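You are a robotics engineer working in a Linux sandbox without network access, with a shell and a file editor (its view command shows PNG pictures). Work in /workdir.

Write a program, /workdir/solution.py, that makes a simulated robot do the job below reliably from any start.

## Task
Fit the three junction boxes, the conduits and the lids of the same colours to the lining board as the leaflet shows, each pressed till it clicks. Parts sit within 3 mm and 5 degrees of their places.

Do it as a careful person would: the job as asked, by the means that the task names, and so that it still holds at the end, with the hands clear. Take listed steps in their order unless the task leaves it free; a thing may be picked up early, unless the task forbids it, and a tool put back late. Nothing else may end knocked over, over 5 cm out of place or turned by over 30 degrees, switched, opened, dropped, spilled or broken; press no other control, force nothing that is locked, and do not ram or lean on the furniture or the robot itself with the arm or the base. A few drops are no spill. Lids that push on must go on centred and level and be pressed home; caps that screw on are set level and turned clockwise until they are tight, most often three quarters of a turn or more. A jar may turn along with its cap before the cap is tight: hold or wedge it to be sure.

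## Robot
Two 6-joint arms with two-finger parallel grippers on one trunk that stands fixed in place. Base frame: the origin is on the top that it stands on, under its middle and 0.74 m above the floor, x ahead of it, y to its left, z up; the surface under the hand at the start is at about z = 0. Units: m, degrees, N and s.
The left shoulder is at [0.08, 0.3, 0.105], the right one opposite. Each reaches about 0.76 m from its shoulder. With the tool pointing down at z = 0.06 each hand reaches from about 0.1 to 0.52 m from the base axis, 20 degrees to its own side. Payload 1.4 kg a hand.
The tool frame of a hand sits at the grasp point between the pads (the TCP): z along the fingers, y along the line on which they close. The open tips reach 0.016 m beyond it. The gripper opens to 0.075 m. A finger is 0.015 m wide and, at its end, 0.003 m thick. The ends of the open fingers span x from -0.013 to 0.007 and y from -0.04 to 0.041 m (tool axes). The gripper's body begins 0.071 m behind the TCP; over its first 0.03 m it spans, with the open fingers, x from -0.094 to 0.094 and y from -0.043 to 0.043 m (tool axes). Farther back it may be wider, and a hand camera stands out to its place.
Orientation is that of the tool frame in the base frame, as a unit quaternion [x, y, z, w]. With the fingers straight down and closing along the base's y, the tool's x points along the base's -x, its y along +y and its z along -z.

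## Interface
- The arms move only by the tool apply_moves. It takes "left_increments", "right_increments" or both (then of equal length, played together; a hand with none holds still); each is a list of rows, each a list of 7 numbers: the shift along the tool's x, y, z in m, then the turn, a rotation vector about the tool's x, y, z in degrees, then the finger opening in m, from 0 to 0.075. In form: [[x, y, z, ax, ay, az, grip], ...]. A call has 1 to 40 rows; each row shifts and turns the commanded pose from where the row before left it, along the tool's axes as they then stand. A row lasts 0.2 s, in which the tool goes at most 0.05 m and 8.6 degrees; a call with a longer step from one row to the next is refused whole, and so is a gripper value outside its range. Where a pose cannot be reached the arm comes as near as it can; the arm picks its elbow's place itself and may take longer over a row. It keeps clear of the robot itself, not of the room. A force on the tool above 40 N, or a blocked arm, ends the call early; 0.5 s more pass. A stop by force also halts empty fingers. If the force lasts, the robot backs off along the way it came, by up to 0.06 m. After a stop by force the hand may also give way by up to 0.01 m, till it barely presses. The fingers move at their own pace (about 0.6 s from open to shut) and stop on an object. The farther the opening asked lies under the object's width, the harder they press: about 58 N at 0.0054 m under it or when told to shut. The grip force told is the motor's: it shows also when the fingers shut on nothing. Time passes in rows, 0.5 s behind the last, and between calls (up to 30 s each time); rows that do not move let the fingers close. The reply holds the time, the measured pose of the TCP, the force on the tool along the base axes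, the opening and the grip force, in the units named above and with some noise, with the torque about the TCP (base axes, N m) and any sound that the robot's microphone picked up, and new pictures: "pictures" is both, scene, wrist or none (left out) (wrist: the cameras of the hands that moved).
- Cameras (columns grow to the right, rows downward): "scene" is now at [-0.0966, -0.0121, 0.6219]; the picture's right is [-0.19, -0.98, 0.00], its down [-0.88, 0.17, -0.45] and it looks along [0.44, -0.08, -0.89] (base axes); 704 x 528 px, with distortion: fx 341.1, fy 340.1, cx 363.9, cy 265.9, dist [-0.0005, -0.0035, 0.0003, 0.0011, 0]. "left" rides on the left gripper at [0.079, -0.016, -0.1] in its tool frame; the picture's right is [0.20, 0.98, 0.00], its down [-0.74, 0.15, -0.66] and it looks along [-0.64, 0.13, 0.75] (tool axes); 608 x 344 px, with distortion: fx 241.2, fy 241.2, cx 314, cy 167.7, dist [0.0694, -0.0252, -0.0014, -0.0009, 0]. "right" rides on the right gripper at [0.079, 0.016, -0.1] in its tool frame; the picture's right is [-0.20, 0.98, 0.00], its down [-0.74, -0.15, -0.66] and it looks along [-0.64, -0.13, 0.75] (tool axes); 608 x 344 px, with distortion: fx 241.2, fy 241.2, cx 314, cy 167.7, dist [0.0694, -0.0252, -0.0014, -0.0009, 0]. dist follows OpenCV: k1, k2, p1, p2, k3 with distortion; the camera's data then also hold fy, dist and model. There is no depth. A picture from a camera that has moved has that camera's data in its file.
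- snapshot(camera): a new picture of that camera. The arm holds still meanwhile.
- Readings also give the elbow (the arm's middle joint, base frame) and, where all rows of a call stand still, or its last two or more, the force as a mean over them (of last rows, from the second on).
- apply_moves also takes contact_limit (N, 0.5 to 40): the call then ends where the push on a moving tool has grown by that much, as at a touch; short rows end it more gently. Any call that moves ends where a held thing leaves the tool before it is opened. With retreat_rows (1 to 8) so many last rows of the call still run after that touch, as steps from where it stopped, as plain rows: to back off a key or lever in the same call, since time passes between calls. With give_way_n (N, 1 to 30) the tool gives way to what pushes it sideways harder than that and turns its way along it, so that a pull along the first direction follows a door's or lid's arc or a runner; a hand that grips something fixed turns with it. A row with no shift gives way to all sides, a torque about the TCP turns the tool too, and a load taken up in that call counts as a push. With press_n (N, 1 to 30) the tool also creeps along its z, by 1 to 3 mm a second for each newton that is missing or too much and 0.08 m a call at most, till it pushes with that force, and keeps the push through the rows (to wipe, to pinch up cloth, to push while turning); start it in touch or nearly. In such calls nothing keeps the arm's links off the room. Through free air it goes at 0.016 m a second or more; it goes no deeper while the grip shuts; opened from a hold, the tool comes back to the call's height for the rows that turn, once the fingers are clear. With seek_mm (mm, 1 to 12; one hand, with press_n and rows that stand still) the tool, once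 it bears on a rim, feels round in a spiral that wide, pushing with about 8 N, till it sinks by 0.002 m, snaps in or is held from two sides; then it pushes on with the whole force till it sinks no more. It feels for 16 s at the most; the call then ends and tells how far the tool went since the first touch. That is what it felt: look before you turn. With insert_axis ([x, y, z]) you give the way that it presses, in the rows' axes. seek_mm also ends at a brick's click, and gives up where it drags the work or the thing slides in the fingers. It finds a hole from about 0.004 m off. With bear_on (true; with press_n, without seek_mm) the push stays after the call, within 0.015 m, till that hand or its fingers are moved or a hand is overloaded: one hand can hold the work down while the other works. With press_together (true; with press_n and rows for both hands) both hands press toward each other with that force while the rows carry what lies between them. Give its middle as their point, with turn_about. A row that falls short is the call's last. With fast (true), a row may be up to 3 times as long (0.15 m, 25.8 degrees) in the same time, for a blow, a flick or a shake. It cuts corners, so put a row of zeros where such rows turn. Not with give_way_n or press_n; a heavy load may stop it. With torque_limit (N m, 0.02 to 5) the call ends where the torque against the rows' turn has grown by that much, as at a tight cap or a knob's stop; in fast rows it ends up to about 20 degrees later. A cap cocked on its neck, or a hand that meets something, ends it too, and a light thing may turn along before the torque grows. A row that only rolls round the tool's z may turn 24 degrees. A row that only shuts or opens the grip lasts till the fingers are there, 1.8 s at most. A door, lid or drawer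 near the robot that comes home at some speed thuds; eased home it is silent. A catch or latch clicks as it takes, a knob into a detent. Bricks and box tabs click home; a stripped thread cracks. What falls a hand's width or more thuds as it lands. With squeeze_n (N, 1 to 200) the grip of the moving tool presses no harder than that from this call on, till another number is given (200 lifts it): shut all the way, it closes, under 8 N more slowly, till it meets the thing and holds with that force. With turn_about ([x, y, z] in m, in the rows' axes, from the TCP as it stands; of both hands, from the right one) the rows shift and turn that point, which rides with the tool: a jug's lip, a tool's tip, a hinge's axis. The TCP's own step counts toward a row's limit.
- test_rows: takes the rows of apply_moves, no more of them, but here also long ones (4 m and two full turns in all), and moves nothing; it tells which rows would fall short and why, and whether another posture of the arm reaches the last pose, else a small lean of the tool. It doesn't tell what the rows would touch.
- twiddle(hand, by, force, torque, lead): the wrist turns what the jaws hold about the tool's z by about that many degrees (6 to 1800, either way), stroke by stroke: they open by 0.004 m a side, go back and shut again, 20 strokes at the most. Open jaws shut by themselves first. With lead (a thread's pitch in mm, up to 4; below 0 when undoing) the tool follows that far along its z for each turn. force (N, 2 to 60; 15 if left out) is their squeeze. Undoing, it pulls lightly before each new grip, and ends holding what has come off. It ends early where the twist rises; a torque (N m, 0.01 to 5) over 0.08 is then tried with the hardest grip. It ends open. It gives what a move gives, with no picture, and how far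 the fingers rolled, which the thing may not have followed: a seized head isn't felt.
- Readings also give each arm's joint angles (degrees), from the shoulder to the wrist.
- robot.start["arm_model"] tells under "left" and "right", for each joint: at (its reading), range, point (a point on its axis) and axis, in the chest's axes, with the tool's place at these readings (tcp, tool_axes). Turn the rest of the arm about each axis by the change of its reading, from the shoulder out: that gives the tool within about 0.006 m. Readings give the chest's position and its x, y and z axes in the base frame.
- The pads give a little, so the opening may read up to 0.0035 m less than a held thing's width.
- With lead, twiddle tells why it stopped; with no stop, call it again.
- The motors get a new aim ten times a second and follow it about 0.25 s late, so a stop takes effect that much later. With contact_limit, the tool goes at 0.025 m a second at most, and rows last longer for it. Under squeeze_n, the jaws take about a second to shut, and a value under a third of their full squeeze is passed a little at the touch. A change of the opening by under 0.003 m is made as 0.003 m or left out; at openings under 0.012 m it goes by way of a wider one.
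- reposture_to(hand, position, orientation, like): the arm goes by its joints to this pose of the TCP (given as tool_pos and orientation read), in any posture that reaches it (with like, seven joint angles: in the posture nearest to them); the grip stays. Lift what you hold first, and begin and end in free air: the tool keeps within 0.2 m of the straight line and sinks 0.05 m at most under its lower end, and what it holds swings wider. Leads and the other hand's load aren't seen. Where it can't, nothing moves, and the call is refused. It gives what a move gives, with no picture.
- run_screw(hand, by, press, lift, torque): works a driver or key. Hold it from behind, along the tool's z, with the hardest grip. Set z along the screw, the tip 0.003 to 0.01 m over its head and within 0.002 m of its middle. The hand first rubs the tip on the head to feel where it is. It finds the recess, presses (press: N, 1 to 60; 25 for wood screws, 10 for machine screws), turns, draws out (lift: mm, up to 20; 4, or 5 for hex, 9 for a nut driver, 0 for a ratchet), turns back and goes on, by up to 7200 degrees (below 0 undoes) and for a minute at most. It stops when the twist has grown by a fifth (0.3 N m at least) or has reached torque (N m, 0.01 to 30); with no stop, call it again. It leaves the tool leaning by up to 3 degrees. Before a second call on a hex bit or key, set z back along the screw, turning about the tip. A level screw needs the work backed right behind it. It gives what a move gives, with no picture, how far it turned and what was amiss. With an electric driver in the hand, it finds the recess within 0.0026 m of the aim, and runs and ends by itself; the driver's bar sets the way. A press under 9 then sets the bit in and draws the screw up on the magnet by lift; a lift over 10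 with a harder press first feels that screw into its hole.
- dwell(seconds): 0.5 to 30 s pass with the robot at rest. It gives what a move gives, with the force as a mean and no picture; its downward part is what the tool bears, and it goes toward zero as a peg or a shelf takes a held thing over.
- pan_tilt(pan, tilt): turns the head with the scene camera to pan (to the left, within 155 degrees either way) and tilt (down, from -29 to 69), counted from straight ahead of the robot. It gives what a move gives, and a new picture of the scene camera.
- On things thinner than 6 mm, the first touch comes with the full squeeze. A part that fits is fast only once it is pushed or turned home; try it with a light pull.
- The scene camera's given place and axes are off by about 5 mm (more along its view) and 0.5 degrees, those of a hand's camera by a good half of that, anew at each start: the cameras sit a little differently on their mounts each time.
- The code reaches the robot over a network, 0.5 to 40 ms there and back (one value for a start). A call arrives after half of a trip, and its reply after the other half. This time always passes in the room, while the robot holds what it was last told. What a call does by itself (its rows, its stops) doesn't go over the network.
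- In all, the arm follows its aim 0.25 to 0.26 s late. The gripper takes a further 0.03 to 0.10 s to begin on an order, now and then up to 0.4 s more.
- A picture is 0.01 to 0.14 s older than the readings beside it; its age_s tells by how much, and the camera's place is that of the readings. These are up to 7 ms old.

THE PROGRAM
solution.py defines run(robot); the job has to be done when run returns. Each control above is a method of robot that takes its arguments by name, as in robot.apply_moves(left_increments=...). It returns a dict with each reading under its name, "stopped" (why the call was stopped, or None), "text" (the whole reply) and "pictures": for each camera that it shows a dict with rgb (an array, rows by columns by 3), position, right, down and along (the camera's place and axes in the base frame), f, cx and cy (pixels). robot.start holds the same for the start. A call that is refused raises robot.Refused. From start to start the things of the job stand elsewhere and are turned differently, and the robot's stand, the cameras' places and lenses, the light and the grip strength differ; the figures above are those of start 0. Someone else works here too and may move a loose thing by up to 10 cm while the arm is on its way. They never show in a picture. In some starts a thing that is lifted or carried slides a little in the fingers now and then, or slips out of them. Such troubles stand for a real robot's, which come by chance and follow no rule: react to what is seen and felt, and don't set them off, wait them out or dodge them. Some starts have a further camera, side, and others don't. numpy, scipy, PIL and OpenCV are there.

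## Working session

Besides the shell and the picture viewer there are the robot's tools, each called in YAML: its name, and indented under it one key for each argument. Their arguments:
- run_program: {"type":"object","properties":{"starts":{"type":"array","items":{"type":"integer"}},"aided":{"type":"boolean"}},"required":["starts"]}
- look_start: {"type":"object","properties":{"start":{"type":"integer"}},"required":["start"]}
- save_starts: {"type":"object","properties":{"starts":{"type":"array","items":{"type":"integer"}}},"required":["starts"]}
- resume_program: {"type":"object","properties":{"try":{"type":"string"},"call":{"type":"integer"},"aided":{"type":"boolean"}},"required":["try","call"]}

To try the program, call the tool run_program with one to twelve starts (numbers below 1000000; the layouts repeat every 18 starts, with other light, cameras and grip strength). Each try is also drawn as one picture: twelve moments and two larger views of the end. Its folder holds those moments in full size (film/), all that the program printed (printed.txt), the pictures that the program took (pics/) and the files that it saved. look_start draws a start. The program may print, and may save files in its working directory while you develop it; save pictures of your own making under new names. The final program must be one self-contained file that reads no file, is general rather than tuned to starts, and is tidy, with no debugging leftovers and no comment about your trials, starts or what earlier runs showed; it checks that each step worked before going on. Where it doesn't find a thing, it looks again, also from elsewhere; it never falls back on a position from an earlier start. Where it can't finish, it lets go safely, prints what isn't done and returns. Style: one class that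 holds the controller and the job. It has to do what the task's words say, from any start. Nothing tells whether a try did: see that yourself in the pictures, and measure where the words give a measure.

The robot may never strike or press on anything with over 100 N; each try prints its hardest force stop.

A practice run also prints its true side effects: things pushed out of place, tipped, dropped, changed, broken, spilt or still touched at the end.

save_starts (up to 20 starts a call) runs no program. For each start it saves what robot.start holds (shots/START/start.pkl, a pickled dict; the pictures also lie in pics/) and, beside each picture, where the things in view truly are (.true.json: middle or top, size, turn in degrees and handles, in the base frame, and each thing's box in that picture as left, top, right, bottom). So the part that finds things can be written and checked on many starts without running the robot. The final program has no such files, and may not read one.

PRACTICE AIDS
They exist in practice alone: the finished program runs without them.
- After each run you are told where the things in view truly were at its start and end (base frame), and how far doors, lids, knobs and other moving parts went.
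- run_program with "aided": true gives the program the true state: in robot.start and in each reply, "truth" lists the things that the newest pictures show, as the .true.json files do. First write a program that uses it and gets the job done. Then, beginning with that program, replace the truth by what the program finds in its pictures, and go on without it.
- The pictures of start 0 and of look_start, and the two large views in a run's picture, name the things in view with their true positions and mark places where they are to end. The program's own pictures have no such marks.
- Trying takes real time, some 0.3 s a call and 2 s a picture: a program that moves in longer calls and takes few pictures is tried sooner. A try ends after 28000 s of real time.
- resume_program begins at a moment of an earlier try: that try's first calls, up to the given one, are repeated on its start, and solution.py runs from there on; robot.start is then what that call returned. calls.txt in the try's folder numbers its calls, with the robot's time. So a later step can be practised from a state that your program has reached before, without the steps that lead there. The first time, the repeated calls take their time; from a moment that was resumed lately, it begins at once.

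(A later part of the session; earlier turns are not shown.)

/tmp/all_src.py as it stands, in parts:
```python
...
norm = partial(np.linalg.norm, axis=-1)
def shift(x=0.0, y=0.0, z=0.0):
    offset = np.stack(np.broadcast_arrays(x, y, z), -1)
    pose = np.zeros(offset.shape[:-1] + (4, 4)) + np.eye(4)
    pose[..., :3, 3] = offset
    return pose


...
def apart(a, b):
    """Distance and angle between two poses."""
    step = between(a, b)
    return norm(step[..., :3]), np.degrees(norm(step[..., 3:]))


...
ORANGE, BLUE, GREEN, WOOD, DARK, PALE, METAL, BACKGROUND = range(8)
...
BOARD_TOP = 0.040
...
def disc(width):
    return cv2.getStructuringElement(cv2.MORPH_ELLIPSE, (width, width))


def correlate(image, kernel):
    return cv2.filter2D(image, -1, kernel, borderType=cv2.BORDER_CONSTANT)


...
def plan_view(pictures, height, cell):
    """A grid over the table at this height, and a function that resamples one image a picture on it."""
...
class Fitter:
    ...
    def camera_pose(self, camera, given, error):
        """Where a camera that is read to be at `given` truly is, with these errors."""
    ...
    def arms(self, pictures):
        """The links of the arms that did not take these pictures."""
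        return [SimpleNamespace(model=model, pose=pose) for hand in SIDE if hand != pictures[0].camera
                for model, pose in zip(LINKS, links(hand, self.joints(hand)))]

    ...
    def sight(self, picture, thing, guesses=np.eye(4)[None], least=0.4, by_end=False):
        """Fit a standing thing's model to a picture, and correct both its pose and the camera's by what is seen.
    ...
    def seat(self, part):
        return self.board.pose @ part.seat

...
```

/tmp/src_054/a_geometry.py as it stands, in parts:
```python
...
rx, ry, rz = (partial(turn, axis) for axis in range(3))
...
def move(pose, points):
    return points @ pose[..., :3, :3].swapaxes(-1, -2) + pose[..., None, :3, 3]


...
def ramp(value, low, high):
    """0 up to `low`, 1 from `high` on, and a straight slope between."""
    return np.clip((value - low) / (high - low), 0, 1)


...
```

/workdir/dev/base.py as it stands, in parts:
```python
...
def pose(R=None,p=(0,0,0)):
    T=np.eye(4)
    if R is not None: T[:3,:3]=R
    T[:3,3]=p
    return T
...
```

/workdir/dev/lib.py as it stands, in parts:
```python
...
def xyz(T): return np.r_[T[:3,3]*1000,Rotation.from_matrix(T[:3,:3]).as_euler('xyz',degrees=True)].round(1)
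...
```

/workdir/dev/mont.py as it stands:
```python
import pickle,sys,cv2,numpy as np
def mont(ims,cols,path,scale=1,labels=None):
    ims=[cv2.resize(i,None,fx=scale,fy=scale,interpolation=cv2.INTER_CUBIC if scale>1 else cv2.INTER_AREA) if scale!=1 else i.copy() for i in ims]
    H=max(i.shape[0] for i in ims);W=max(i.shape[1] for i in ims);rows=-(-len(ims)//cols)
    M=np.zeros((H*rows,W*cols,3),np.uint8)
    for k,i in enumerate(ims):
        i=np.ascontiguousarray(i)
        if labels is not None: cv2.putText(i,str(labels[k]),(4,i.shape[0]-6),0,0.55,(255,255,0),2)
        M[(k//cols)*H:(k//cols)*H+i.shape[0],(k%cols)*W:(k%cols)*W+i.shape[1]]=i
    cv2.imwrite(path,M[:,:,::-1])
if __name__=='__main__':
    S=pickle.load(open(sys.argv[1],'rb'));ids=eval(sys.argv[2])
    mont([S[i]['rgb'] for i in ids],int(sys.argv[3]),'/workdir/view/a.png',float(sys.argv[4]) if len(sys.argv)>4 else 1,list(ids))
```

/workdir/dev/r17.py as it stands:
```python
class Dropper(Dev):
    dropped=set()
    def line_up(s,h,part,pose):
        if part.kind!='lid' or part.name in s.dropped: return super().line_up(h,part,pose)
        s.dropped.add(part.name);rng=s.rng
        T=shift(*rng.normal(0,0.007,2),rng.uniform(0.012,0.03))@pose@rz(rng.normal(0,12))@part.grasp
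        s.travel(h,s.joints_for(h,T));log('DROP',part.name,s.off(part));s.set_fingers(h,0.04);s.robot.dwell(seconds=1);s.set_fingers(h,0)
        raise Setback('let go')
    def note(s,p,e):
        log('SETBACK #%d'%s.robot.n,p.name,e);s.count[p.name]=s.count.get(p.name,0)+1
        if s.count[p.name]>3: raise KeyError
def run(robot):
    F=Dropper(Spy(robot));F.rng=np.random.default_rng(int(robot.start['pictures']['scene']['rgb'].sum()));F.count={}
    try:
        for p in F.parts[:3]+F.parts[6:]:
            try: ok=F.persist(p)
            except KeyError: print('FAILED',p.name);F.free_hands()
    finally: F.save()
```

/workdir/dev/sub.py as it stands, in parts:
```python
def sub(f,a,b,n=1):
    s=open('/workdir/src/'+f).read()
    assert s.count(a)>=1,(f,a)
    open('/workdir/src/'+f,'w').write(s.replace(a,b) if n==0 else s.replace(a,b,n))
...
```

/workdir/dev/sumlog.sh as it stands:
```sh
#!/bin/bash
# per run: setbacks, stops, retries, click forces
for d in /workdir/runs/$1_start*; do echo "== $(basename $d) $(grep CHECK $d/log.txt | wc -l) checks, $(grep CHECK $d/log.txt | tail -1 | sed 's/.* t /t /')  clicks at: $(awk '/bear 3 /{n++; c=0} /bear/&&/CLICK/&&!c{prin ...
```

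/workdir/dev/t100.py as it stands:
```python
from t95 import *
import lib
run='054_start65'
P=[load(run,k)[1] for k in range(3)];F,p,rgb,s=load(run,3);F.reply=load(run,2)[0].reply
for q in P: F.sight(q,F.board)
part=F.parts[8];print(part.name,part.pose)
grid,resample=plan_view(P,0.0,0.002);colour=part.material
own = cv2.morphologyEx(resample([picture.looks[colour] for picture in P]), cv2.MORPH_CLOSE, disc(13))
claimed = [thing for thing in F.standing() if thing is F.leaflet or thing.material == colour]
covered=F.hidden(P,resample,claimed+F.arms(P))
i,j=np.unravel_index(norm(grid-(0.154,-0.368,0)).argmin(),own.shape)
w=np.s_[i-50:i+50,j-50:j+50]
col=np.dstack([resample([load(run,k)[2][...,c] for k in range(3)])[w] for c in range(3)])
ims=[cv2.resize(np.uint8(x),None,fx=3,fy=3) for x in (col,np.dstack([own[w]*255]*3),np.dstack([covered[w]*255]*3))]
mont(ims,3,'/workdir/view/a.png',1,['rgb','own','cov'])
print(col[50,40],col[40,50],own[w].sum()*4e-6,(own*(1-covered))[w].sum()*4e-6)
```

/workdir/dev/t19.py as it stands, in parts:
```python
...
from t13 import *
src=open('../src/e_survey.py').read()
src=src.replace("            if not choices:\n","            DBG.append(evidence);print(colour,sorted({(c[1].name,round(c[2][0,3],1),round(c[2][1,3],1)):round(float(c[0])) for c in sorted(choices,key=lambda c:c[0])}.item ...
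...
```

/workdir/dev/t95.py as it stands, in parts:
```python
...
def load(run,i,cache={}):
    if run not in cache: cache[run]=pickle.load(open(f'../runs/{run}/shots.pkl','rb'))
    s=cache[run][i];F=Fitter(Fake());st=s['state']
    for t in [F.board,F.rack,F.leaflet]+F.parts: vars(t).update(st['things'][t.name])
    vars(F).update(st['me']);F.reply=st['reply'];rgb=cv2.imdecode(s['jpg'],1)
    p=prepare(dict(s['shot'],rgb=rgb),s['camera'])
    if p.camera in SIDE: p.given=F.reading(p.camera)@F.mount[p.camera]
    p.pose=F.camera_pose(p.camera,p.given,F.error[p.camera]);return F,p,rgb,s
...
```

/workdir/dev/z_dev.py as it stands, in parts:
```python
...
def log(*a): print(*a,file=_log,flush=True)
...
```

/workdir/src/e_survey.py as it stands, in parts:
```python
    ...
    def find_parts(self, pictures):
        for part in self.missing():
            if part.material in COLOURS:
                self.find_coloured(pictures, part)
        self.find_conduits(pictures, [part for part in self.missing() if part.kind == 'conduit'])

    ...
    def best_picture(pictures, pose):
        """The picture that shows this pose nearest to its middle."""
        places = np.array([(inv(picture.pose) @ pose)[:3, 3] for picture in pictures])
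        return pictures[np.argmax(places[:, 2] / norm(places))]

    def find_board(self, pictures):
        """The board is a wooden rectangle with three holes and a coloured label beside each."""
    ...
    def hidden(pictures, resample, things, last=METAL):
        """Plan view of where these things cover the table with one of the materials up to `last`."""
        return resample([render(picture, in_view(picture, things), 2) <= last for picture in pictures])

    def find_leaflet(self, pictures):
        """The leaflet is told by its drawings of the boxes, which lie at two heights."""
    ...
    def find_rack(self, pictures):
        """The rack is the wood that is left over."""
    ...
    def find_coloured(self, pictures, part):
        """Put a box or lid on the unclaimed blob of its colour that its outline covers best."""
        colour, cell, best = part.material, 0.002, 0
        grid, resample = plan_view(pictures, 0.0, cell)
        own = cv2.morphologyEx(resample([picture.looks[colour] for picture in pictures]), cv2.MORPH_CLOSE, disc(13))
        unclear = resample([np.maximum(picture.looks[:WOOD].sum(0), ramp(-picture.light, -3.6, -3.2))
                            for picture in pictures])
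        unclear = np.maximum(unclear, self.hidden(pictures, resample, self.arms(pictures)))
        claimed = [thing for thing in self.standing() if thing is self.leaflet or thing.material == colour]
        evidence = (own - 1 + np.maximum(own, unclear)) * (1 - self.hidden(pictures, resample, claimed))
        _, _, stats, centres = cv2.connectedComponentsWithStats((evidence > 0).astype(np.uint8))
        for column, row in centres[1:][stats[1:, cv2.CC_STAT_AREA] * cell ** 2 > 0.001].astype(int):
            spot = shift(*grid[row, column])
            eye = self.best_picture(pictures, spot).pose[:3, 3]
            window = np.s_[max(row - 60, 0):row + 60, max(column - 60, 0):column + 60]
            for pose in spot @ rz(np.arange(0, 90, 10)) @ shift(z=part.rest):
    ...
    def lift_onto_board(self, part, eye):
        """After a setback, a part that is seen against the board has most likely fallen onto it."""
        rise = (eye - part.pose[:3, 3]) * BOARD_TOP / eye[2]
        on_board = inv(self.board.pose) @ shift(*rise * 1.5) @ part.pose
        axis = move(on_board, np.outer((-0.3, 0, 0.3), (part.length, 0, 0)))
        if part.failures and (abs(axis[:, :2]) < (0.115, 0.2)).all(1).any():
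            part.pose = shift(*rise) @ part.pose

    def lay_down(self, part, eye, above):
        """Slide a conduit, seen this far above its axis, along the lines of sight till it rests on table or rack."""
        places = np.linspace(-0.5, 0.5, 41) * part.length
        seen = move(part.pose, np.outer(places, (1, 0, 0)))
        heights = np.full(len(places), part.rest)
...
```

```bash
cd /workdir/dev; python3 - <<'E'
from sub import *
sub('e_survey.py','''        """After a setback, a part that is seen against the board has most likely fallen onto it."""''','''        """After a setback, a part that is seen against the board has most likely fallen onto it, or onto a box."""''')
sub('e_survey.py','''            part.pose = shift(*rise) @ part.pose

    def lay_down''','''            part.pose = shift(*rise) @ part.pose
            nearest_box = min(apart(self.seat(box), part.pose)[0] for box in self.parts[:3])
            if part.kind == 'lid' and nearest_box < 0.05:
                part.pose = shift(*rise * part.seat[2, 3] / BOARD_TOP) @ part.pose

    def lay_down''')
E
grep -n "BOARD_TOP =" ../src/*.py
cat > t102.py <<'E'
from t95 import *
import re
for run in sys.argv[1:]:
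    L=open(f'../runs/{run}/log.txt').read();S=pickle.load(open(f'../runs/{run}/shots.pkl','rb'));load.__defaults__[0].clear();load.__defaults__[0][run]=S
    for m in re.finditer(r'SETBACK #(\d+) (\w+ lid) let go',L):
        i=next(k for k,s in enumerate(S) if s['call']>int(m[1]))
        P=[load(run,i+k)[1] for k in range(3)];F=load(run,i+2)[0]
        for q in P: F.sight(q,F.board)
        part=next(x for x in F.parts if x.name==m[2]);part.pose=None
        for x in F.parts:
            if x.kind=='lid' and not x.fitted and x.failures: x.pose=None
        F.find_coloured(P,part)
        tr=[t['centre'] for t in S[i+2]['truth'] if t['name']=='box lid' and t['centre'][2]>0.03 and norm(np.array(t['centre'])-F.seat(part)[:3,3])<0.06]
        print(run,m[2],None if part.pose is None else xyz(part.pose),tr,'seat',xyz(F.seat(part))[:3])
E
OMP_NUM_THREADS=1 python3 t102.py 054_start307 054_start64 054_start65 054_start66 054_start67 054_start68; sed -i "s/run='054_start65'/run='054_start65'/" t100.py; cat >> t100.py <<'E'
F.find_coloured(P,part);print(xyz(part.pose))
E
OMP_NUM_THREADS=1 python3 t100.py
```

```text
../src/b_models.py:7:BOARD_TOP = 0.040
054_start307 orange lid None [[0.258, 0.034, 0.096]] seat [250.6  28.7  81. ]
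054_start307 blue lid None [[0.25, -0.219, 0.096]] seat [ 251.8 -231.3   81. ]
054_start307 green lid None [[0.394, -0.223, 0.095]] seat [ 391.8 -230.6   81. ]
054_start64 orange lid None [[0.205, 0.233, 0.094]] seat [201.7 229.9  81. ]
054_start64 blue lid [206.9 -39.8  85.3  -0.    0.   -0.4] [[0.207, -0.039, 0.093]] seat [203.1 -30.1  81. ]
054_start64 green lid None [[0.341, -0.039, 0.094]] seat [343.1 -29.4  81. ]
054_start65 orange lid None [[0.255, 0.035, 0.094]] seat [253.3  26.9  81. ]
054_start65 blue lid None [[0.255, -0.23, 0.091]] seat [ 251.5 -233.1   81. ]
054_start66 orange lid [295.  277.   44.7  -0.    0.   41.9] [[0.263, 0.252, 0.096]] seat [256.7 235.5  81. ]
054_start66 blue lid None [[0.258, -0.025, 0.096]] seat [257.6 -24.5  81. ]
054_start66 green lid None [[0.389, -0.029, 0.094]] seat [397.6 -24.   81. ]
054_start67 orange lid None [[0.255, 0.18, 0.091]] seat [260.2 177.7  81. ]
054_start67 blue lid None [[0.255, -0.081, 0.094]] seat [259.  -82.3  81. ]
054_start67 green lid None [[0.389, -0.08, 0.096]] seat [399. -83.  81.]
054_start68 orange lid None [[0.262, 0.225, 0.093]] seat [247.2 235.7  81. ]
054_start68 blue lid None [[0.251, -0.028, 0.094]] seat [246.8 -24.3  81. ]
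054_start68 green lid None [[0.394, -0.031, 0.096]] seat [386.8 -24.5  81. ]
green lid None
[ 81.7207 133.877   87.1895] [ 90.6992 136.8125  95.6289] 0.0030458209 0.001526246
[ 147.9 -370.     5.     0.     0.    70. ]
```

```bash
cd /workdir/dev; sed -i 's/nearest_box < 0.05:/nearest_box < 0.06:/' ../src/e_survey.py; cat > t103.py <<'E'
from t95 import *
import lib
runs=sorted(glob.glob('../runs/0[345]*/shots.pkl'))
k0,kn=int(sys.argv[1]),int(sys.argv[2]);seen=set()
runs=[r for r in runs[::-1] if not (r.split('_start')[1] in seen or seen.add(r.split('_start')[1]))]
for r in runs[k0::kn]:
    run=r.split('/')[2];load.__defaults__[0].clear()
    S=pickle.load(open(r,'rb'));load.__defaults__[0][run]=S
    if [s['camera'] for s in S[:3]]!=['scene']*3: continue
    P=[load(run,k)[1] for k in range(3)];F=load(run,2)[0]
    F.find_board(P)
    for q in P: F.sight(q,F.board)
    F.find_leaflet(P);F.find_rack(P);F.find_parts(P)
    T=[t for s in S[:3] for t in s['truth'] or []];e=[]
    for p in F.parts:
        nm={'box':'junction box','lid':'box lid'}.get(p.kind,p.name)
        e.append(-1 if p.pose is None else round(1000*min([norm(np.array(t['centre'])[:2]-p.pose[:2,3]) for t in T if t['name']==nm] or [0.999])))
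    print(run,e,'<<<' if min(e)<0 or max(e)>15 else '',flush=True)
E
(OMP_NUM_THREADS=1 python3 t103.py 0 2 > /tmp/a0 2>&1 &  OMP_NUM_THREADS=1 python3 t103.py 1 2 > /tmp/a1 2>&1; wait); cat /tmp/a0 /tmp/a1 | wc -l; cat /tmp/a0 /tmp/a1 | grep "<<<\|Error"; head -5 /tmp/a0
```

```text
71
051_start241 [11, 16, 17, 14, 11, 13, 13, 11, 14] <<<
034_start54 [10, 6, 4, 6, 4, 4, 3, 2, -1] <<<
050_start234 [2, 2, 1, 4, 4, 7, 1, 0, -1] <<<
045_start216 [4, 4, 4, 6, 2, 7, 4, 2, -1] <<<
030_start49 [8, 16, 10, 14, 14, 12, 7, 8, 10] <<<
030_start45 [10, 11, 133, 6, 8, 6, 10, 8, 126] <<<
054_start68 [10, 14, 13, 10, 8, 10, 11, 9, 8] 
054_start66 [4, 5, 5, 3, 5, 3, 5, 7, 9] 
054_start64 [4, 8, 2, 13, 2, 4, 3, 2, 3] 
052_start251 [11, 10, 7, 3, 2, 3, 8, 8, 8] 
052_start249 [11, 15, 13, 13, 12, 11, 14, 13, 12] 
```

```bash
cd /workdir/dev; cat > t104.py <<'E'
from t95 import *
import lib
ims=[];lab=[]
for run in sys.argv[1:]:
    P=[load(run,k)[1] for k in range(3)];F=load(run,2)[0];S=load.__defaults__[0][run]
    F.find_board(P)
    for q in P: F.sight(q,F.board)
    F.find_leaflet(P);F.find_rack(P);F.find_parts(P)
    print([(t['name'],t['centre']) for t in S[1]['truth'] if 'box' in t['name']])
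    for p in F.parts[:3]+F.parts[6:]: print(p.name,None if p.pose is None else xyz(p.pose))
    grid,resample=plan_view(P,0.0,0.002);colour=GREEN
    own = cv2.morphologyEx(resample([picture.looks[colour] for picture in P]), cv2.MORPH_CLOSE, disc(13))
    covered=F.hidden(P,resample,F.arms(P))
    i,j=np.unravel_index(norm(grid-(0.25,-0.45,0)).argmin(),own.shape)
    w=np.s_[i-110:i+110,j-110:j+110]
    col=np.dstack([resample([load(run,k)[2][...,c] for k in range(3)])[w] for c in range(3)])
    ims+=[cv2.resize(np.uint8(x),None,fx=2,fy=2) for x in (col,np.dstack([own[w]*255,own[w]*255,covered[w]*255]))];lab+=[run,'']
mont(ims,2,'/workdir/view/a.png',1,lab)
E
OMP_NUM_THREADS=1 python3 t104.py 030_start45 050_start234; head -14 ../runs/030_start45/log.txt | grep green | cut -c1-150
```

```text
[('junction box', [0.325, -0.225, 0.027]), ('box lid', [0.426, -0.39, 0.014]), ('junction box', [0.531, -0.231, 0.027]), ('box lid', [0.268, -0.33, 0.014]), ('junction box', [0.175, -0.241, 0.027]), ('box lid', [0.152, -0.401, 0.014])]
orange box [ 322.2 -215.3   12.     0.    -0.  -110. ]
blue box [ 523.9 -222.6   12.    -0.    -0.    75.2]
green box [ 124.3 -363.9   12.     0.     0.    40. ]
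orange lid [ 426.4 -380.2    5.     0.     0.    50.9]
blue lid [ 268.7 -322.4    5.     0.    -0.    59.8]
green lid [ 181.1 -239.2    5.     0.     0.     0. ]
[('junction box', [0.555, -0.403, 0.027]), ('box lid', [0.406, -0.584, 0.014]), ('junction box', [0.344, -0.439, 0.027]), ('box lid', [0.203, -0.387, 0.014]), ('junction box', [0.462, -0.375, 0.027]), ('box lid', [0.087, -0.473, 0.014])]
orange box [ 556.1 -404.1   12.     0.    -0.   162. ]
blue box [ 342.9 -437.9   12.    -0.    -0.    39. ]
green box [ 461.2 -374.4   12.     0.    -0.   169.6]
orange lid [ 405.7 -584.8    5.    -0.    -0.    58.8]
blue lid [ 203.4 -387.     5.     0.    -0.    10.4]
green lid None
  pic1 #15 sight green box True fit 0.48 0.49 0.54 0.56 437 moved [ -0.3   1.4  -0.    0.   -0.  -89.1] cam [-0.   0.1 -0.   0.  -0.  -0. ]
  pic1 #15 sight green lid False fit 0.00 0 moved [-0. -0.  0.  0.  0. -0.] cam [ 0.  0.  0. -0.  0.  0.]
```

View /workdir/view/a.png

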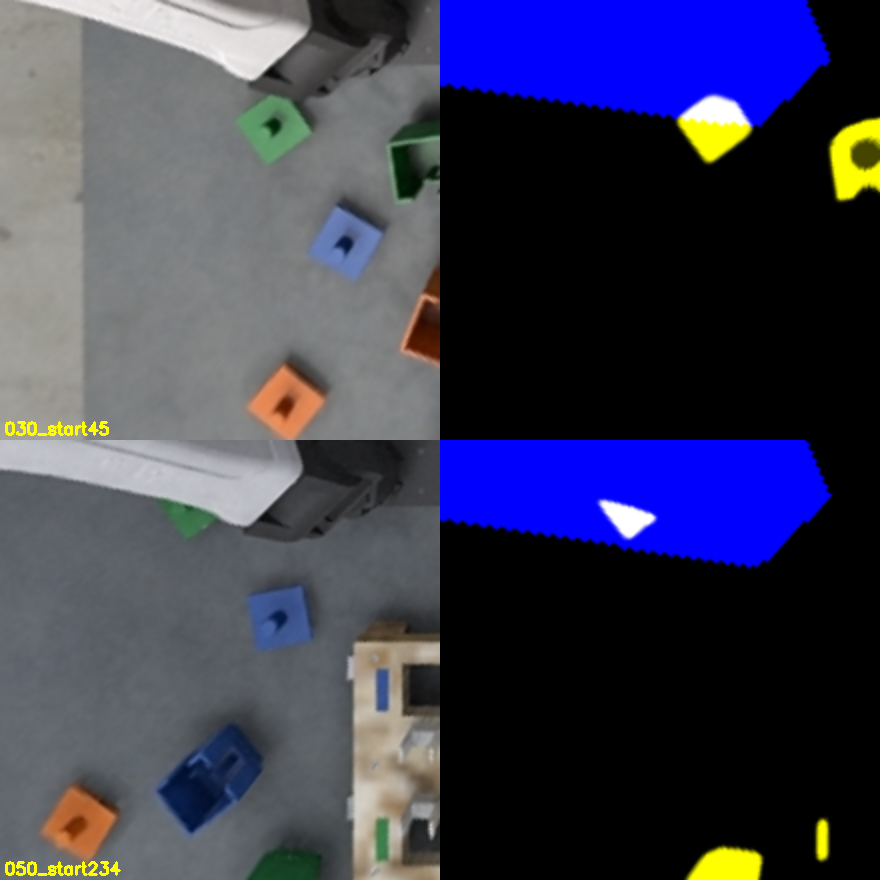

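```bash
cd /workdir/dev; head -24 ../src/a_geometry.py; cat > t105.py <<'E'
from t95 import *
import lib
from scipy.ndimage import binary_fill_holes
runs=sorted(glob.glob('../runs/0[345]*/shots.pkl'))
k0,kn=int(sys.argv[1]),int(sys.argv[2]);seen=set()
runs=[r for r in runs[::-1] if not (r.split('_start')[1] in seen or seen.add(r.split('_start')[1]))]
def scores(self,pictures,part,fill,w):
    colour, cell = part.material, 0.002
    grid, resample = plan_view(pictures, 0.0, cell)
    own = cv2.morphologyEx(resample([picture.looks[colour] for picture in pictures]), cv2.MORPH_CLOSE, disc(13))
    if fill: own=np.maximum(own,binary_fill_holes(own>0.5))
    unclear = resample([np.maximum(picture.looks[:WOOD].sum(0), ramp(-picture.light, -3.6, -3.2)) for picture in pictures])
    unclear = np.maximum(unclear, w*self.hidden(pictures, resample, self.arms(pictures)))
    claimed = [self.leaflet]
    evidence = (own - 1 + np.maximum(own, unclear)) * (1 - self.hidden(pictures, resample, claimed))
    _, _, stats, centres = cv2.connectedComponentsWithStats((evidence > 0).astype(np.uint8));out=[]
    for column, row in centres[1:][stats[1:, cv2.CC_STAT_AREA] * cell ** 2 > 0.001].astype(int):
        spot = shift(*grid[row, column]);best=(-9,0)
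        eye = self.best_picture(pictures, spot).pose[:3, 3]
        window = np.s_[max(row - 40, 0):row + 40, max(column - 40, 0):column + 40]
        for pose in spot @ rz(np.arange(0, 90, 10)) @ shift(z=part.rest):
            corners = move(pose, part.model.corners)
            shadow = (eye + (corners - eye) * eye[2] / (eye[2] - corners[:, 2:]))[:, :2]
            middle, outline = shadow.mean(0), np.zeros((101, 101), np.float32)
            cells = ((shadow - middle) / cell + 50.5)[:, ::-1].astype(np.int32)
            cv2.fillConvexPoly(outline, cv2.convexHull(cells), 1)
            score = correlate(evidence[window], outline)
            best=max(best,(int(score.max()),round(float(score.max()/outline.sum()),2)))
        out.append(best)
    return sorted(out)[::-1][:2]
for r in runs[k0::kn]:
    run=r.split('/')[2];load.__defaults__[0].clear()
    S=pickle.load(open(r,'rb'));load.__defaults__[0][run]=S
    if [s['camera'] for s in S[:3]]!=['scene']*3: continue
    P=[load(run,k)[1] for k in range(3)];F=load(run,3)[0];F.reply=S[2]['state']['reply']
    for q in P: q.pose=F.camera_pose('scene',q.given,F.error['scene'])
    if F.leaflet.pose is None: continue
    for p in F.parts[:3]:
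        R=[scores(F,P,p,f,w) for f,w in((0,1),(1,1),(1,0.5))]
        print(run,p.name[:4],' '.join('%.2f'%(x[1][0]/x[0][0] if len(x)>1 else 0) for x in R),R[1],flush=True)
E
(OMP_NUM_THREADS=1 python3 t105.py 0 2 > /tmp/a0 2>&1 &  OMP_NUM_THREADS=1 python3 t105.py 1 2 > /tmp/a1 2>&1; wait); cat /tmp/a0 /tmp/a1 | wc -l; cat /tmp/a0 /tmp/a1 | sort -k3 -n -r | head -12; echo;  cat /tmp/a0 /tmp/a1 | sort -k4 -n -r | head -8
```

```text
"""Fit the junction boxes, conduits and lids to the lining board.

The head camera finds the board and the loose parts. Shape models fitted to the edges in the hand cameras' pictures
give exact poses, and correct the soft arms' readings on the way. Each part is then picked up, lined up over its seat,
felt in, pressed till it clicks, and looked at.

Lengths are in metres and angles in degrees, except in the shape models, which are in millimetres. Poses are 4x4
matrices; most helpers also take stacks of them. A "doubt" is the covariance of a pose's error, as a twist.
"""
import re
from functools import lru_cache, partial
from itertools import product
from types import SimpleNamespace

import cv2
import numpy as np
from scipy.spatial import ConvexHull
from scipy.spatial.transform import Rotation

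# ---------------------------------------------------------------- poses

inv = np.linalg.inv
norm = partial(np.linalg.norm, axis=-1)

213
049_start222 gree 1.00 0.64 0.64 [(886, 0.7), (564, 0.46)]
030_start45 gree 0.96 0.73 0.41 [(1045, 0.71), (764, 0.51)]
034_start63 gree 0.82 0.67 0.38 [(1150, 0.77), (767, 0.52)]
050_start225 gree 0.75 0.69 0.43 [(1168, 0.79), (803, 0.55)]
051_start243 gree 0.69 0.67 0.42 [(1194, 0.8), (803, 0.55)]
045_start207 gree 0.65 0.65 0.39 [(1223, 0.82), (791, 0.53)]
032_start42 gree 0.54 0.54 0.54 [(1097, 0.84), (594, 0.48)]
051_start240 gree 0.53 0.50 0.50 [(985, 0.76), (496, 0.39)]
045_start220 blue 0.51 0.50 0.30 [(1714, 0.87), (863, 0.49)]
054_start307 oran 0.49 0.49 0.33 [(1712, 0.97), (842, 0.51)]
051_start238 blue 0.49 0.48 0.29 [(1709, 0.85), (828, 0.48)]
045_start40 blue 0.49 0.49 0.27 [(1651, 0.84), (802, 0.46)]

030_start45 gree 0.96 0.73 0.41 [(1045, 0.71), (764, 0.51)]
050_start225 gree 0.75 0.69 0.43 [(1168, 0.79), (803, 0.55)]
051_start243 gree 0.69 0.67 0.42 [(1194, 0.8), (803, 0.55)]
034_start63 gree 0.82 0.67 0.38 [(1150, 0.77), (767, 0.52)]
045_start207 gree 0.65 0.65 0.39 [(1223, 0.82), (791, 0.53)]
049_start222 gree 1.00 0.64 0.64 [(886, 0.7), (564, 0.46)]
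032_start42 gree 0.54 0.54 0.54 [(1097, 0.84), (594, 0.48)]
051_start240 gree 0.53 0.50 0.50 [(985, 0.76), (496, 0.39)]
```

```bash
cd /workdir/dev; python3 - <<'E'
from sub import *
sub('a_geometry.py','from scipy.spatial import ConvexHull\n','from scipy.ndimage import binary_fill_holes\nfrom scipy.spatial import ConvexHull\n')
sub('e_survey.py','''cv2.MORPH_CLOSE, disc(13))
        unclear''','''cv2.MORPH_CLOSE, disc(13))
        own = np.maximum(own, binary_fill_holes(own > 0.5))  # a box's glossy floor can look grey
        unclear''')
sub('e_survey.py','np.maximum(unclear, self.hidden(pictures, resample, self.arms(pictures)))','np.maximum(unclear, 0.7 * self.hidden(pictures, resample, self.arms(pictures)))')
E
(OMP_NUM_THREADS=1 python3 t103.py 0 2 > /tmp/a0 2>&1 &  OMP_NUM_THREADS=1 python3 t103.py 1 2 > /tmp/a1 2>&1; wait); cat /tmp/a0 /tmp/a1 | wc -l; cat /tmp/a0 /tmp/a1 | grep "<<<\|Error"; grep "start65" /tmp/a0 /tmp/a1; cd ..; sed -i 's/if s.count\[p.name\]>3/if s.count[p.name]>4/' dev/r17.py; ./mk r17
```

```text
71
051_start241 [11, 15, 17, 14, 11, 13, 12, 11, 14] <<<
034_start54 [10, 6, 4, 6, 4, 4, 3, 2, -1] <<<
050_start234 [2, 2, 1, 4, 4, 7, 1, 0, -1] <<<
045_start216 [4, 4, 4, 6, 2, 7, 5, 2, -1] <<<
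030_start49 [8, 16, 10, 14, 14, 12, 7, 8, 10] <<<
/tmp/a1:054_start65 [7, 7, 9, 5, 6, 6, 7, 5, 6] 
```

run_program:
  starts: [307,64,65,66,68,69]
  aided: true

```text
start 307: the program ran to its end; ended at 792 s after 365 calls; force stops 0; side effects: none; picture: runs/055_start307/film.png
truly, at the start (base frame, m): junction box middle [0.284, -0.375, 0.027], turned -162.0 degrees; box lid middle [0.15, -0.426, 0.014], turned -17.0 degrees; junction box middle [0.549, -0.406, 0.027], turned -130.0 degrees; box lid middle [0.198, -0.556, 0.014], turned -36.0 degrees; junction box middle [0.41, -0.445, 0.027], turned 3.0 degrees; box lid middle [0.312, -0.6, 0.014], turned -82.0 degrees; long conduit middle [0.36, 0.306, 0.022], turned 0.0 degrees; medium conduit middle [0.36, 0.244, 0.022], turned 0.0 degrees; short conduit middle [0.433, 0.145, 0.012], turned 144.0 degrees; insulating tape middle [0.71, 0.4, 0.01], turned -90.0 degrees; leaflet middle [0.614, -0.051, 0.133], turned -99.0 degrees
truly, at the end (base frame, m): junction box middle [0.255, 0.03, 0.056], turned -90.0 degrees; box lid middle [0.255, 0.03, 0.09], turned 90.0 degrees; junction box middle [0.255, -0.23, 0.056], turned -90.0 degrees; box lid middle [0.255, -0.23, 0.09], turned -1.0 degrees; junction box middle [0.395, -0.23, 0.056], turned -90.0 degrees; box lid middle [0.395, -0.23, 0.09], turned 0.0 degrees; long conduit middle [0.36, 0.306, 0.022], turned 0.0 degrees; medium conduit middle [0.36, 0.244, 0.022], turned 0.0 degrees; short conduit middle [0.433, 0.145, 0.012], turned 144.0 degrees; leaflet middle [0.614, -0.051, 0.133], turned -99.0 degrees
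orange lid: let go
blue lid: let go
green lid: let go

start 64: the program ran to its end; ended at 960 s after 407 calls; force stops 0; side effects: none; picture: runs/055_start64/film.png
truly, at the start (base frame, m): junction box middle [0.304, -0.144, 0.027], turned 35.0 degrees; box lid middle [0.301, -0.384, 0.014], turned 32.0 degrees; junction box middle [0.449, -0.364, 0.027], turned -102.0 degrees; box lid middle [0.181, -0.258, 0.014], turned -33.0 degrees; junction box middle [0.125, -0.094, 0.027], turned -7.0 degrees; box lid middle [0.451, -0.252, 0.014], turned 4.0 degrees; long conduit middle [0.367, 0.55, 0.01], turned 154.0 degrees; medium conduit middle [0.31, 0.444, 0.022], turned 0.0 degrees; short conduit middle [0.222, 0.335, 0.01], turned 62.0 degrees; leaflet middle [0.542, 0.19, 0.133], turned -84.0 degrees; insulating tape middle [0.66, 0.6, 0.01], turned -90.0 degrees
truly, at the end (base frame, m): junction box middle [0.205, 0.23, 0.056], turned -90.0 degrees; box lid middle [0.205, 0.23, 0.09], turned 179.0 degrees; junction box middle [0.205, -0.03, 0.056], turned -90.0 degrees; box lid middle [0.205, -0.03, 0.09], turned 90.0 degrees; junction box middle [0.345, -0.03, 0.056], turned -90.0 degrees; box lid middle [0.345, -0.03, 0.09], turned -90.0 degrees; long conduit middle [0.367, 0.55, 0.01], turned 154.0 degrees; medium conduit middle [0.31, 0.444, 0.022], turned 0.0 degrees; short conduit middle [0.222, 0.335, 0.01], turned 62.0 degrees; leaflet middle [0.542, 0.19, 0.133], turned -84.0 degrees
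orange lid: let go
blue lid: let go
green lid: let go

start 65: the program ran to its end; ended at 898 s after 415 calls; force stops 0; side effects: none; picture: runs/055_start65/film.png
truly, at the start (base frame, m): junction box middle [0.321, -0.402, 0.027], turned 31.0 degrees; box lid middle [0.344, -0.593, 0.014], turned -6.0 degrees; junction box middle [0.554, -0.305, 0.027], turned -50.0 degrees; box lid middle [0.233, -0.566, 0.014], turned 120.0 degrees; junction box middle [0.561, -0.407, 0.027], turned -66.0 degrees; box lid middle [0.154, -0.368, 0.014], turned 159.0 degrees; long conduit middle [0.36, 0.306, 0.022], turned 0.0 degrees; medium conduit middle [0.377, 0.393, 0.01], turned 151.0 degrees; short conduit middle [0.258, 0.203, 0.01], turned 104.0 degrees; leaflet middle [0.566, 0.015, 0.133], turned -92.0 degrees; insulating tape middle [0.71, 0.4, 0.01], turned -90.0 degrees
truly, at the end (base frame, m): junction box middle [0.255, 0.03, 0.056], turned -90.0 degrees; box lid middle [0.255, 0.03, 0.09], turned -180.0 degrees; junction box middle [0.255, -0.23, 0.056], turned -90.0 degrees; box lid middle [0.255, -0.23, 0.09], turned 180.0 degrees; junction box middle [0.395, -0.23, 0.056], turned -90.0 degrees; box lid middle [0.395, -0.23, 0.09], turned 92.0 degrees; long conduit middle [0.36, 0.306, 0.022], turned 0.0 degrees; medium conduit middle [0.377, 0.393, 0.01], turned 151.0 degrees; short conduit middle [0.258, 0.203, 0.01], turned 104.0 degrees; leaflet middle [0.566, 0.015, 0.133], turned -92.0 degrees
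orange lid: let go
blue lid: let go
green lid: let go

start 66: the program ran to its end; ended at 1022 s after 430 calls; force stops 0; side effects: none; picture: runs/055_start66/film.png
truly, at the start (base frame, m): junction box middle [0.065, -0.126, 0.027], turned -156.0 degrees; box lid middle [0.209, -0.259, 0.014], turned -17.0 degrees; junction box middle [0.416, -0.226, 0.027], turned 111.0 degrees; box lid middle [0.446, -0.342, 0.014], turned 1.0 degrees; junction box middle [0.323, -0.194, 0.027], turned 171.0 degrees; box lid middle [0.535, -0.216, 0.014], turned -135.0 degrees; long conduit middle [0.311, 0.58, 0.01], turned 11.0 degrees; medium conduit middle [0.357, 0.341, 0.01], turned 0.0 degrees; short conduit middle [0.36, 0.384, 0.022], turned -90.0 degrees; leaflet middle [0.566, 0.061, 0.133], turned -88.0 degrees
truly, at the end (base frame, m): junction box middle [0.255, 0.23, 0.056], turned -90.0 degrees; box lid middle [0.255, 0.23, 0.09], turned 179.0 degrees; junction box middle [0.255, -0.03, 0.056], turned -90.0 degrees; box lid middle [0.255, -0.03, 0.09], turned 0.0 degrees; junction box middle [0.395, -0.03, 0.056], turned -89.0 degrees; box lid middle [0.395, -0.03, 0.09], turned -90.0 degrees; long conduit middle [0.311, 0.58, 0.01], turned 11.0 degrees; leaflet middle [0.566, 0.061, 0.133], turned -88.0 degrees
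orange lid: let go
blue lid: let go
green lid: let go

start 68: the program ran to its end; ended at 968 s after 435 calls; force stops 0; side effects: none; picture: runs/055_start68/film.png
truly, at the start (base frame, m): junction box middle [0.345, -0.18, 0.027], turned -152.0 degrees; box lid middle [0.566, -0.281, 0.014], turned 176.0 degrees; junction box middle [0.519, -0.186, 0.027], turned 46.0 degrees; box lid middle [0.158, 0.039, 0.014], turned -60.0 degrees; junction box middle [0.386, -0.352, 0.027], turned -152.0 degrees; box lid middle [0.044, -0.138, 0.014], turned 2.0 degrees; long conduit middle [0.346, 0.589, 0.01], turned -140.0 degrees; medium conduit middle [0.36, 0.444, 0.022], turned 0.0 degrees; short conduit middle [0.27, 0.36, 0.016], turned 90.0 degrees; leaflet middle [0.553, 0.148, 0.133], turned -84.0 degrees
truly, at the end (base frame, m): junction box middle [0.255, 0.23, 0.056], turned -90.0 degrees; box lid middle [0.255, 0.23, 0.09], turned 0.0 degrees; junction box middle [0.255, -0.03, 0.056], turned -90.0 degrees; box lid middle [0.255, -0.03, 0.09], turned -91.0 degrees; junction box middle [0.395, -0.03, 0.056], turned -90.0 degrees; box lid middle [0.395, -0.03, 0.09], turned 90.0 degrees; long conduit middle [0.346, 0.589, 0.01], turned -140.0 degrees; medium conduit middle [0.36, 0.444, 0.022], turned 0.0 degrees; short conduit middle [0.27, 0.36, 0.016], turned 90.0 degrees; leaflet middle [0.553, 0.148, 0.133], turned -84.0 degrees
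orange lid: let go
blue lid: let go
green lid: let go

start 69: the program ran to its end; ended at 744 s after 344 calls; force stops 0; side effects: none; picture: runs/055_start69/film.png
truly, at the start (base frame, m): junction box middle [0.145, -0.56, 0.027], turned -129.0 degrees; box lid middle [0.468, -0.681, 0.014], turned 160.0 degrees; junction box middle [0.401, -0.592, 0.027], turned 15.0 degrees; box lid middle [0.162, -0.658, 0.014], turned -168.0 degrees; junction box middle [0.372, -0.446, 0.027], turned 134.0 degrees; box lid middle [0.272, -0.54, 0.014], turned 67.0 degrees; long conduit middle [0.431, 0.26, 0.01], turned -30.0 degrees; medium conduit middle [0.36, 0.144, 0.022], turned 0.0 degrees; short conduit middle [0.292, 0.068, 0.01], turned 4.0 degrees; insulating tape middle [0.71, 0.3, 0.01], turned -90.0 degrees
truly, at the end (base frame, m): junction box middle [0.255, -0.07, 0.056], turned -90.0 degrees; box lid middle [0.255, -0.07, 0.09], turned 180.0 degrees; junction box middle [0.255, -0.33, 0.056], turned -90.0 degrees; box lid middle [0.255, -0.33, 0.09], turned -90.0 degrees; junction box middle [0.395, -0.33, 0.056], turned -90.0 degrees; box lid middle [0.395, -0.33, 0.09], turned -180.0 degrees; long conduit middle [0.431, 0.26, 0.01], turned -30.0 degrees; medium conduit middle [0.36, 0.144, 0.022], turned 0.0 degrees; short conduit middle [0.292, 0.068, 0.01], turned 4.0 degrees; leaflet middle [0.578, -0.177, 0.133], turned -94.0 degrees
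orange lid: let go
blue lid: let go
green lid: let go
```

```bash
cd /workdir; cp -r src /tmp/src_056; ./mkfinal; cp solution.py /tmp/solution_056.py; wc -l solution.py; awk 'length>120{print FILENAME": "FNR}' solution.py; tail -12 solution.py; python3 -m pyflakes solution.py 2>&1 | head; grep -n "open(\|pickle\|truth\|print(" solution.py; diff /tmp/solution_054.py solution.py; dev/sumlog.sh 055 4 | cut -c1-160
```

```text
1668 solution.py
        """Fit the parts in their order for as long as that works, and end with empty hands, folded away."""
        for part in self.parts:
            if not self.persist(part):
                break
        for step in (self.free_hands, self.lower_loads, self.park):
            self.succeeds('standing down', step)
        undone = [part.name for part in self.parts if not part.fitted]
        print('Not done: ' + ', '.join(undone) if undone else 'All parts are fitted.')


def run(robot):
    Fitter(robot).work()
python3.13: No module named pyflakes
1634:            print(f'{label}: {setback}')
1664:        print('Not done: ' + ', '.join(undone) if undone else 'All parts are fitted.')
16a17
> from scipy.ndimage import binary_fill_holes
885c886,888
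<             starts = outline_poses(picture, part.model, blob_near(picture, others, part.material, expected[:3, 3]))
---
>             blob = blob_near(picture, others, part.material, expected[:3, 3])
>             steps = np.random.default_rng(0).multivariate_normal(np.zeros(6), spread((7, 7, 4), (9, 9, 26)), 200)
>             starts = [expected, *expected @ twist(steps), *outline_poses(picture, part.model, blob)]
961,962c964,973
<         """Look over the table for a part with the hands' cameras."""
<         for hand, (radius, azimuth) in product(SIDE, ((0.5, 60), (0.5, 20), (0.5, -20), (0.3, -50))):
---
>         """Look for a part with the hands' cameras, all over the table.
> 
>         One that got lost is first looked for on its seat, as a lid blends in with its own box.
>         """
>         if part.failures:
>             part.pose, part.doubt = self.seat(part), ON_TABLE
>             if self.succeeds(part.name, partial(self.approach, part)):
>                 return
>             part.pose = None
>         for hand, (radius, azimuth) in product(SIDE, ((0.5, 60), (0.5, 20), (0.5, -20), (0.3, -50), (0.5, -70))):
963a975
>             self.opening[hand] = WIDEST
1044a1057
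>         own = np.maximum(own, binary_fill_holes(own > 0.5))  # a box's glossy floor can look grey
1046a1060
>         unclear = np.maximum(unclear, 0.7 * self.hidden(pictures, resample, self.arms(pictures)))
1048,1049c1062
<         covered = self.hidden(pictures, resample, claimed + self.arms(pictures))
<         evidence = (own - 1 + np.maximum(own, unclear)) * (1 - covered)
---
>         evidence = (own - 1 + np.maximum(own, unclear)) * (1 - self.hidden(pictures, resample, claimed))
1100c1113
<         """After a setback, a part that is seen against the board has most likely fallen onto it."""
---
>         """After a setback, a part that is seen against the board has most likely fallen onto it, or onto a box."""
1105a1119,1121
>             nearest_box = min(apart(self.seat(box), part.pose)[0] for box in self.parts[:3])
>             if part.kind == 'lid' and nearest_box < 0.06:
>                 part.pose = shift(*rise * part.seat[2, 3] / BOARD_TOP) @ part.pose
== 055_start307 6 checks, t 792.0 real 1268  clicks at: 20 16 20 12 12 16 
146:SETBACK #156 orange lid let go
209:SETBACK #236 blue lid let go
269:SETBACK #309 green lid let go
== 055_start64 6 checks, t 959.8 real 1581  clicks at: 16 25 25 12 16 12 
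170:SETBACK #186 orange lid let go
229:SETBACK #259 blue lid let go
296:SETBACK #328 green lid let go
== 055_start65 6 checks, t 898.4 real 1411  clicks at: 25 25 25 16 12 12 
167:SETBACK #176 orange lid let go
240:SETBACK #267 blue lid let go
319:SETBACK #359 green lid let go
== 055_start66 6 checks, t 1021.9 real 1699  clicks at: 20 20 30 (3 tries) 12 16 12 
202:SETBACK #229 orange lid let go
265:SETBACK #307 blue lid let go
332:SETBACK #372 green lid let go
== 055_start68 6 checks, t 967.5 real 1585  clicks at: 25 20 20 12 12 (2 tries) 12 
179:SETBACK #214 orange lid let go
238:SETBACK #293 blue lid let go
319:SETBACK #377 green lid let go
== 055_start69 6 checks, t 744.0 real 1230  clicks at: 25 25 20 12 12 12 
146:SETBACK #154 orange lid let go
205:SETBACK #225 blue lid let go
271:SETBACK #288 green lid let go
```

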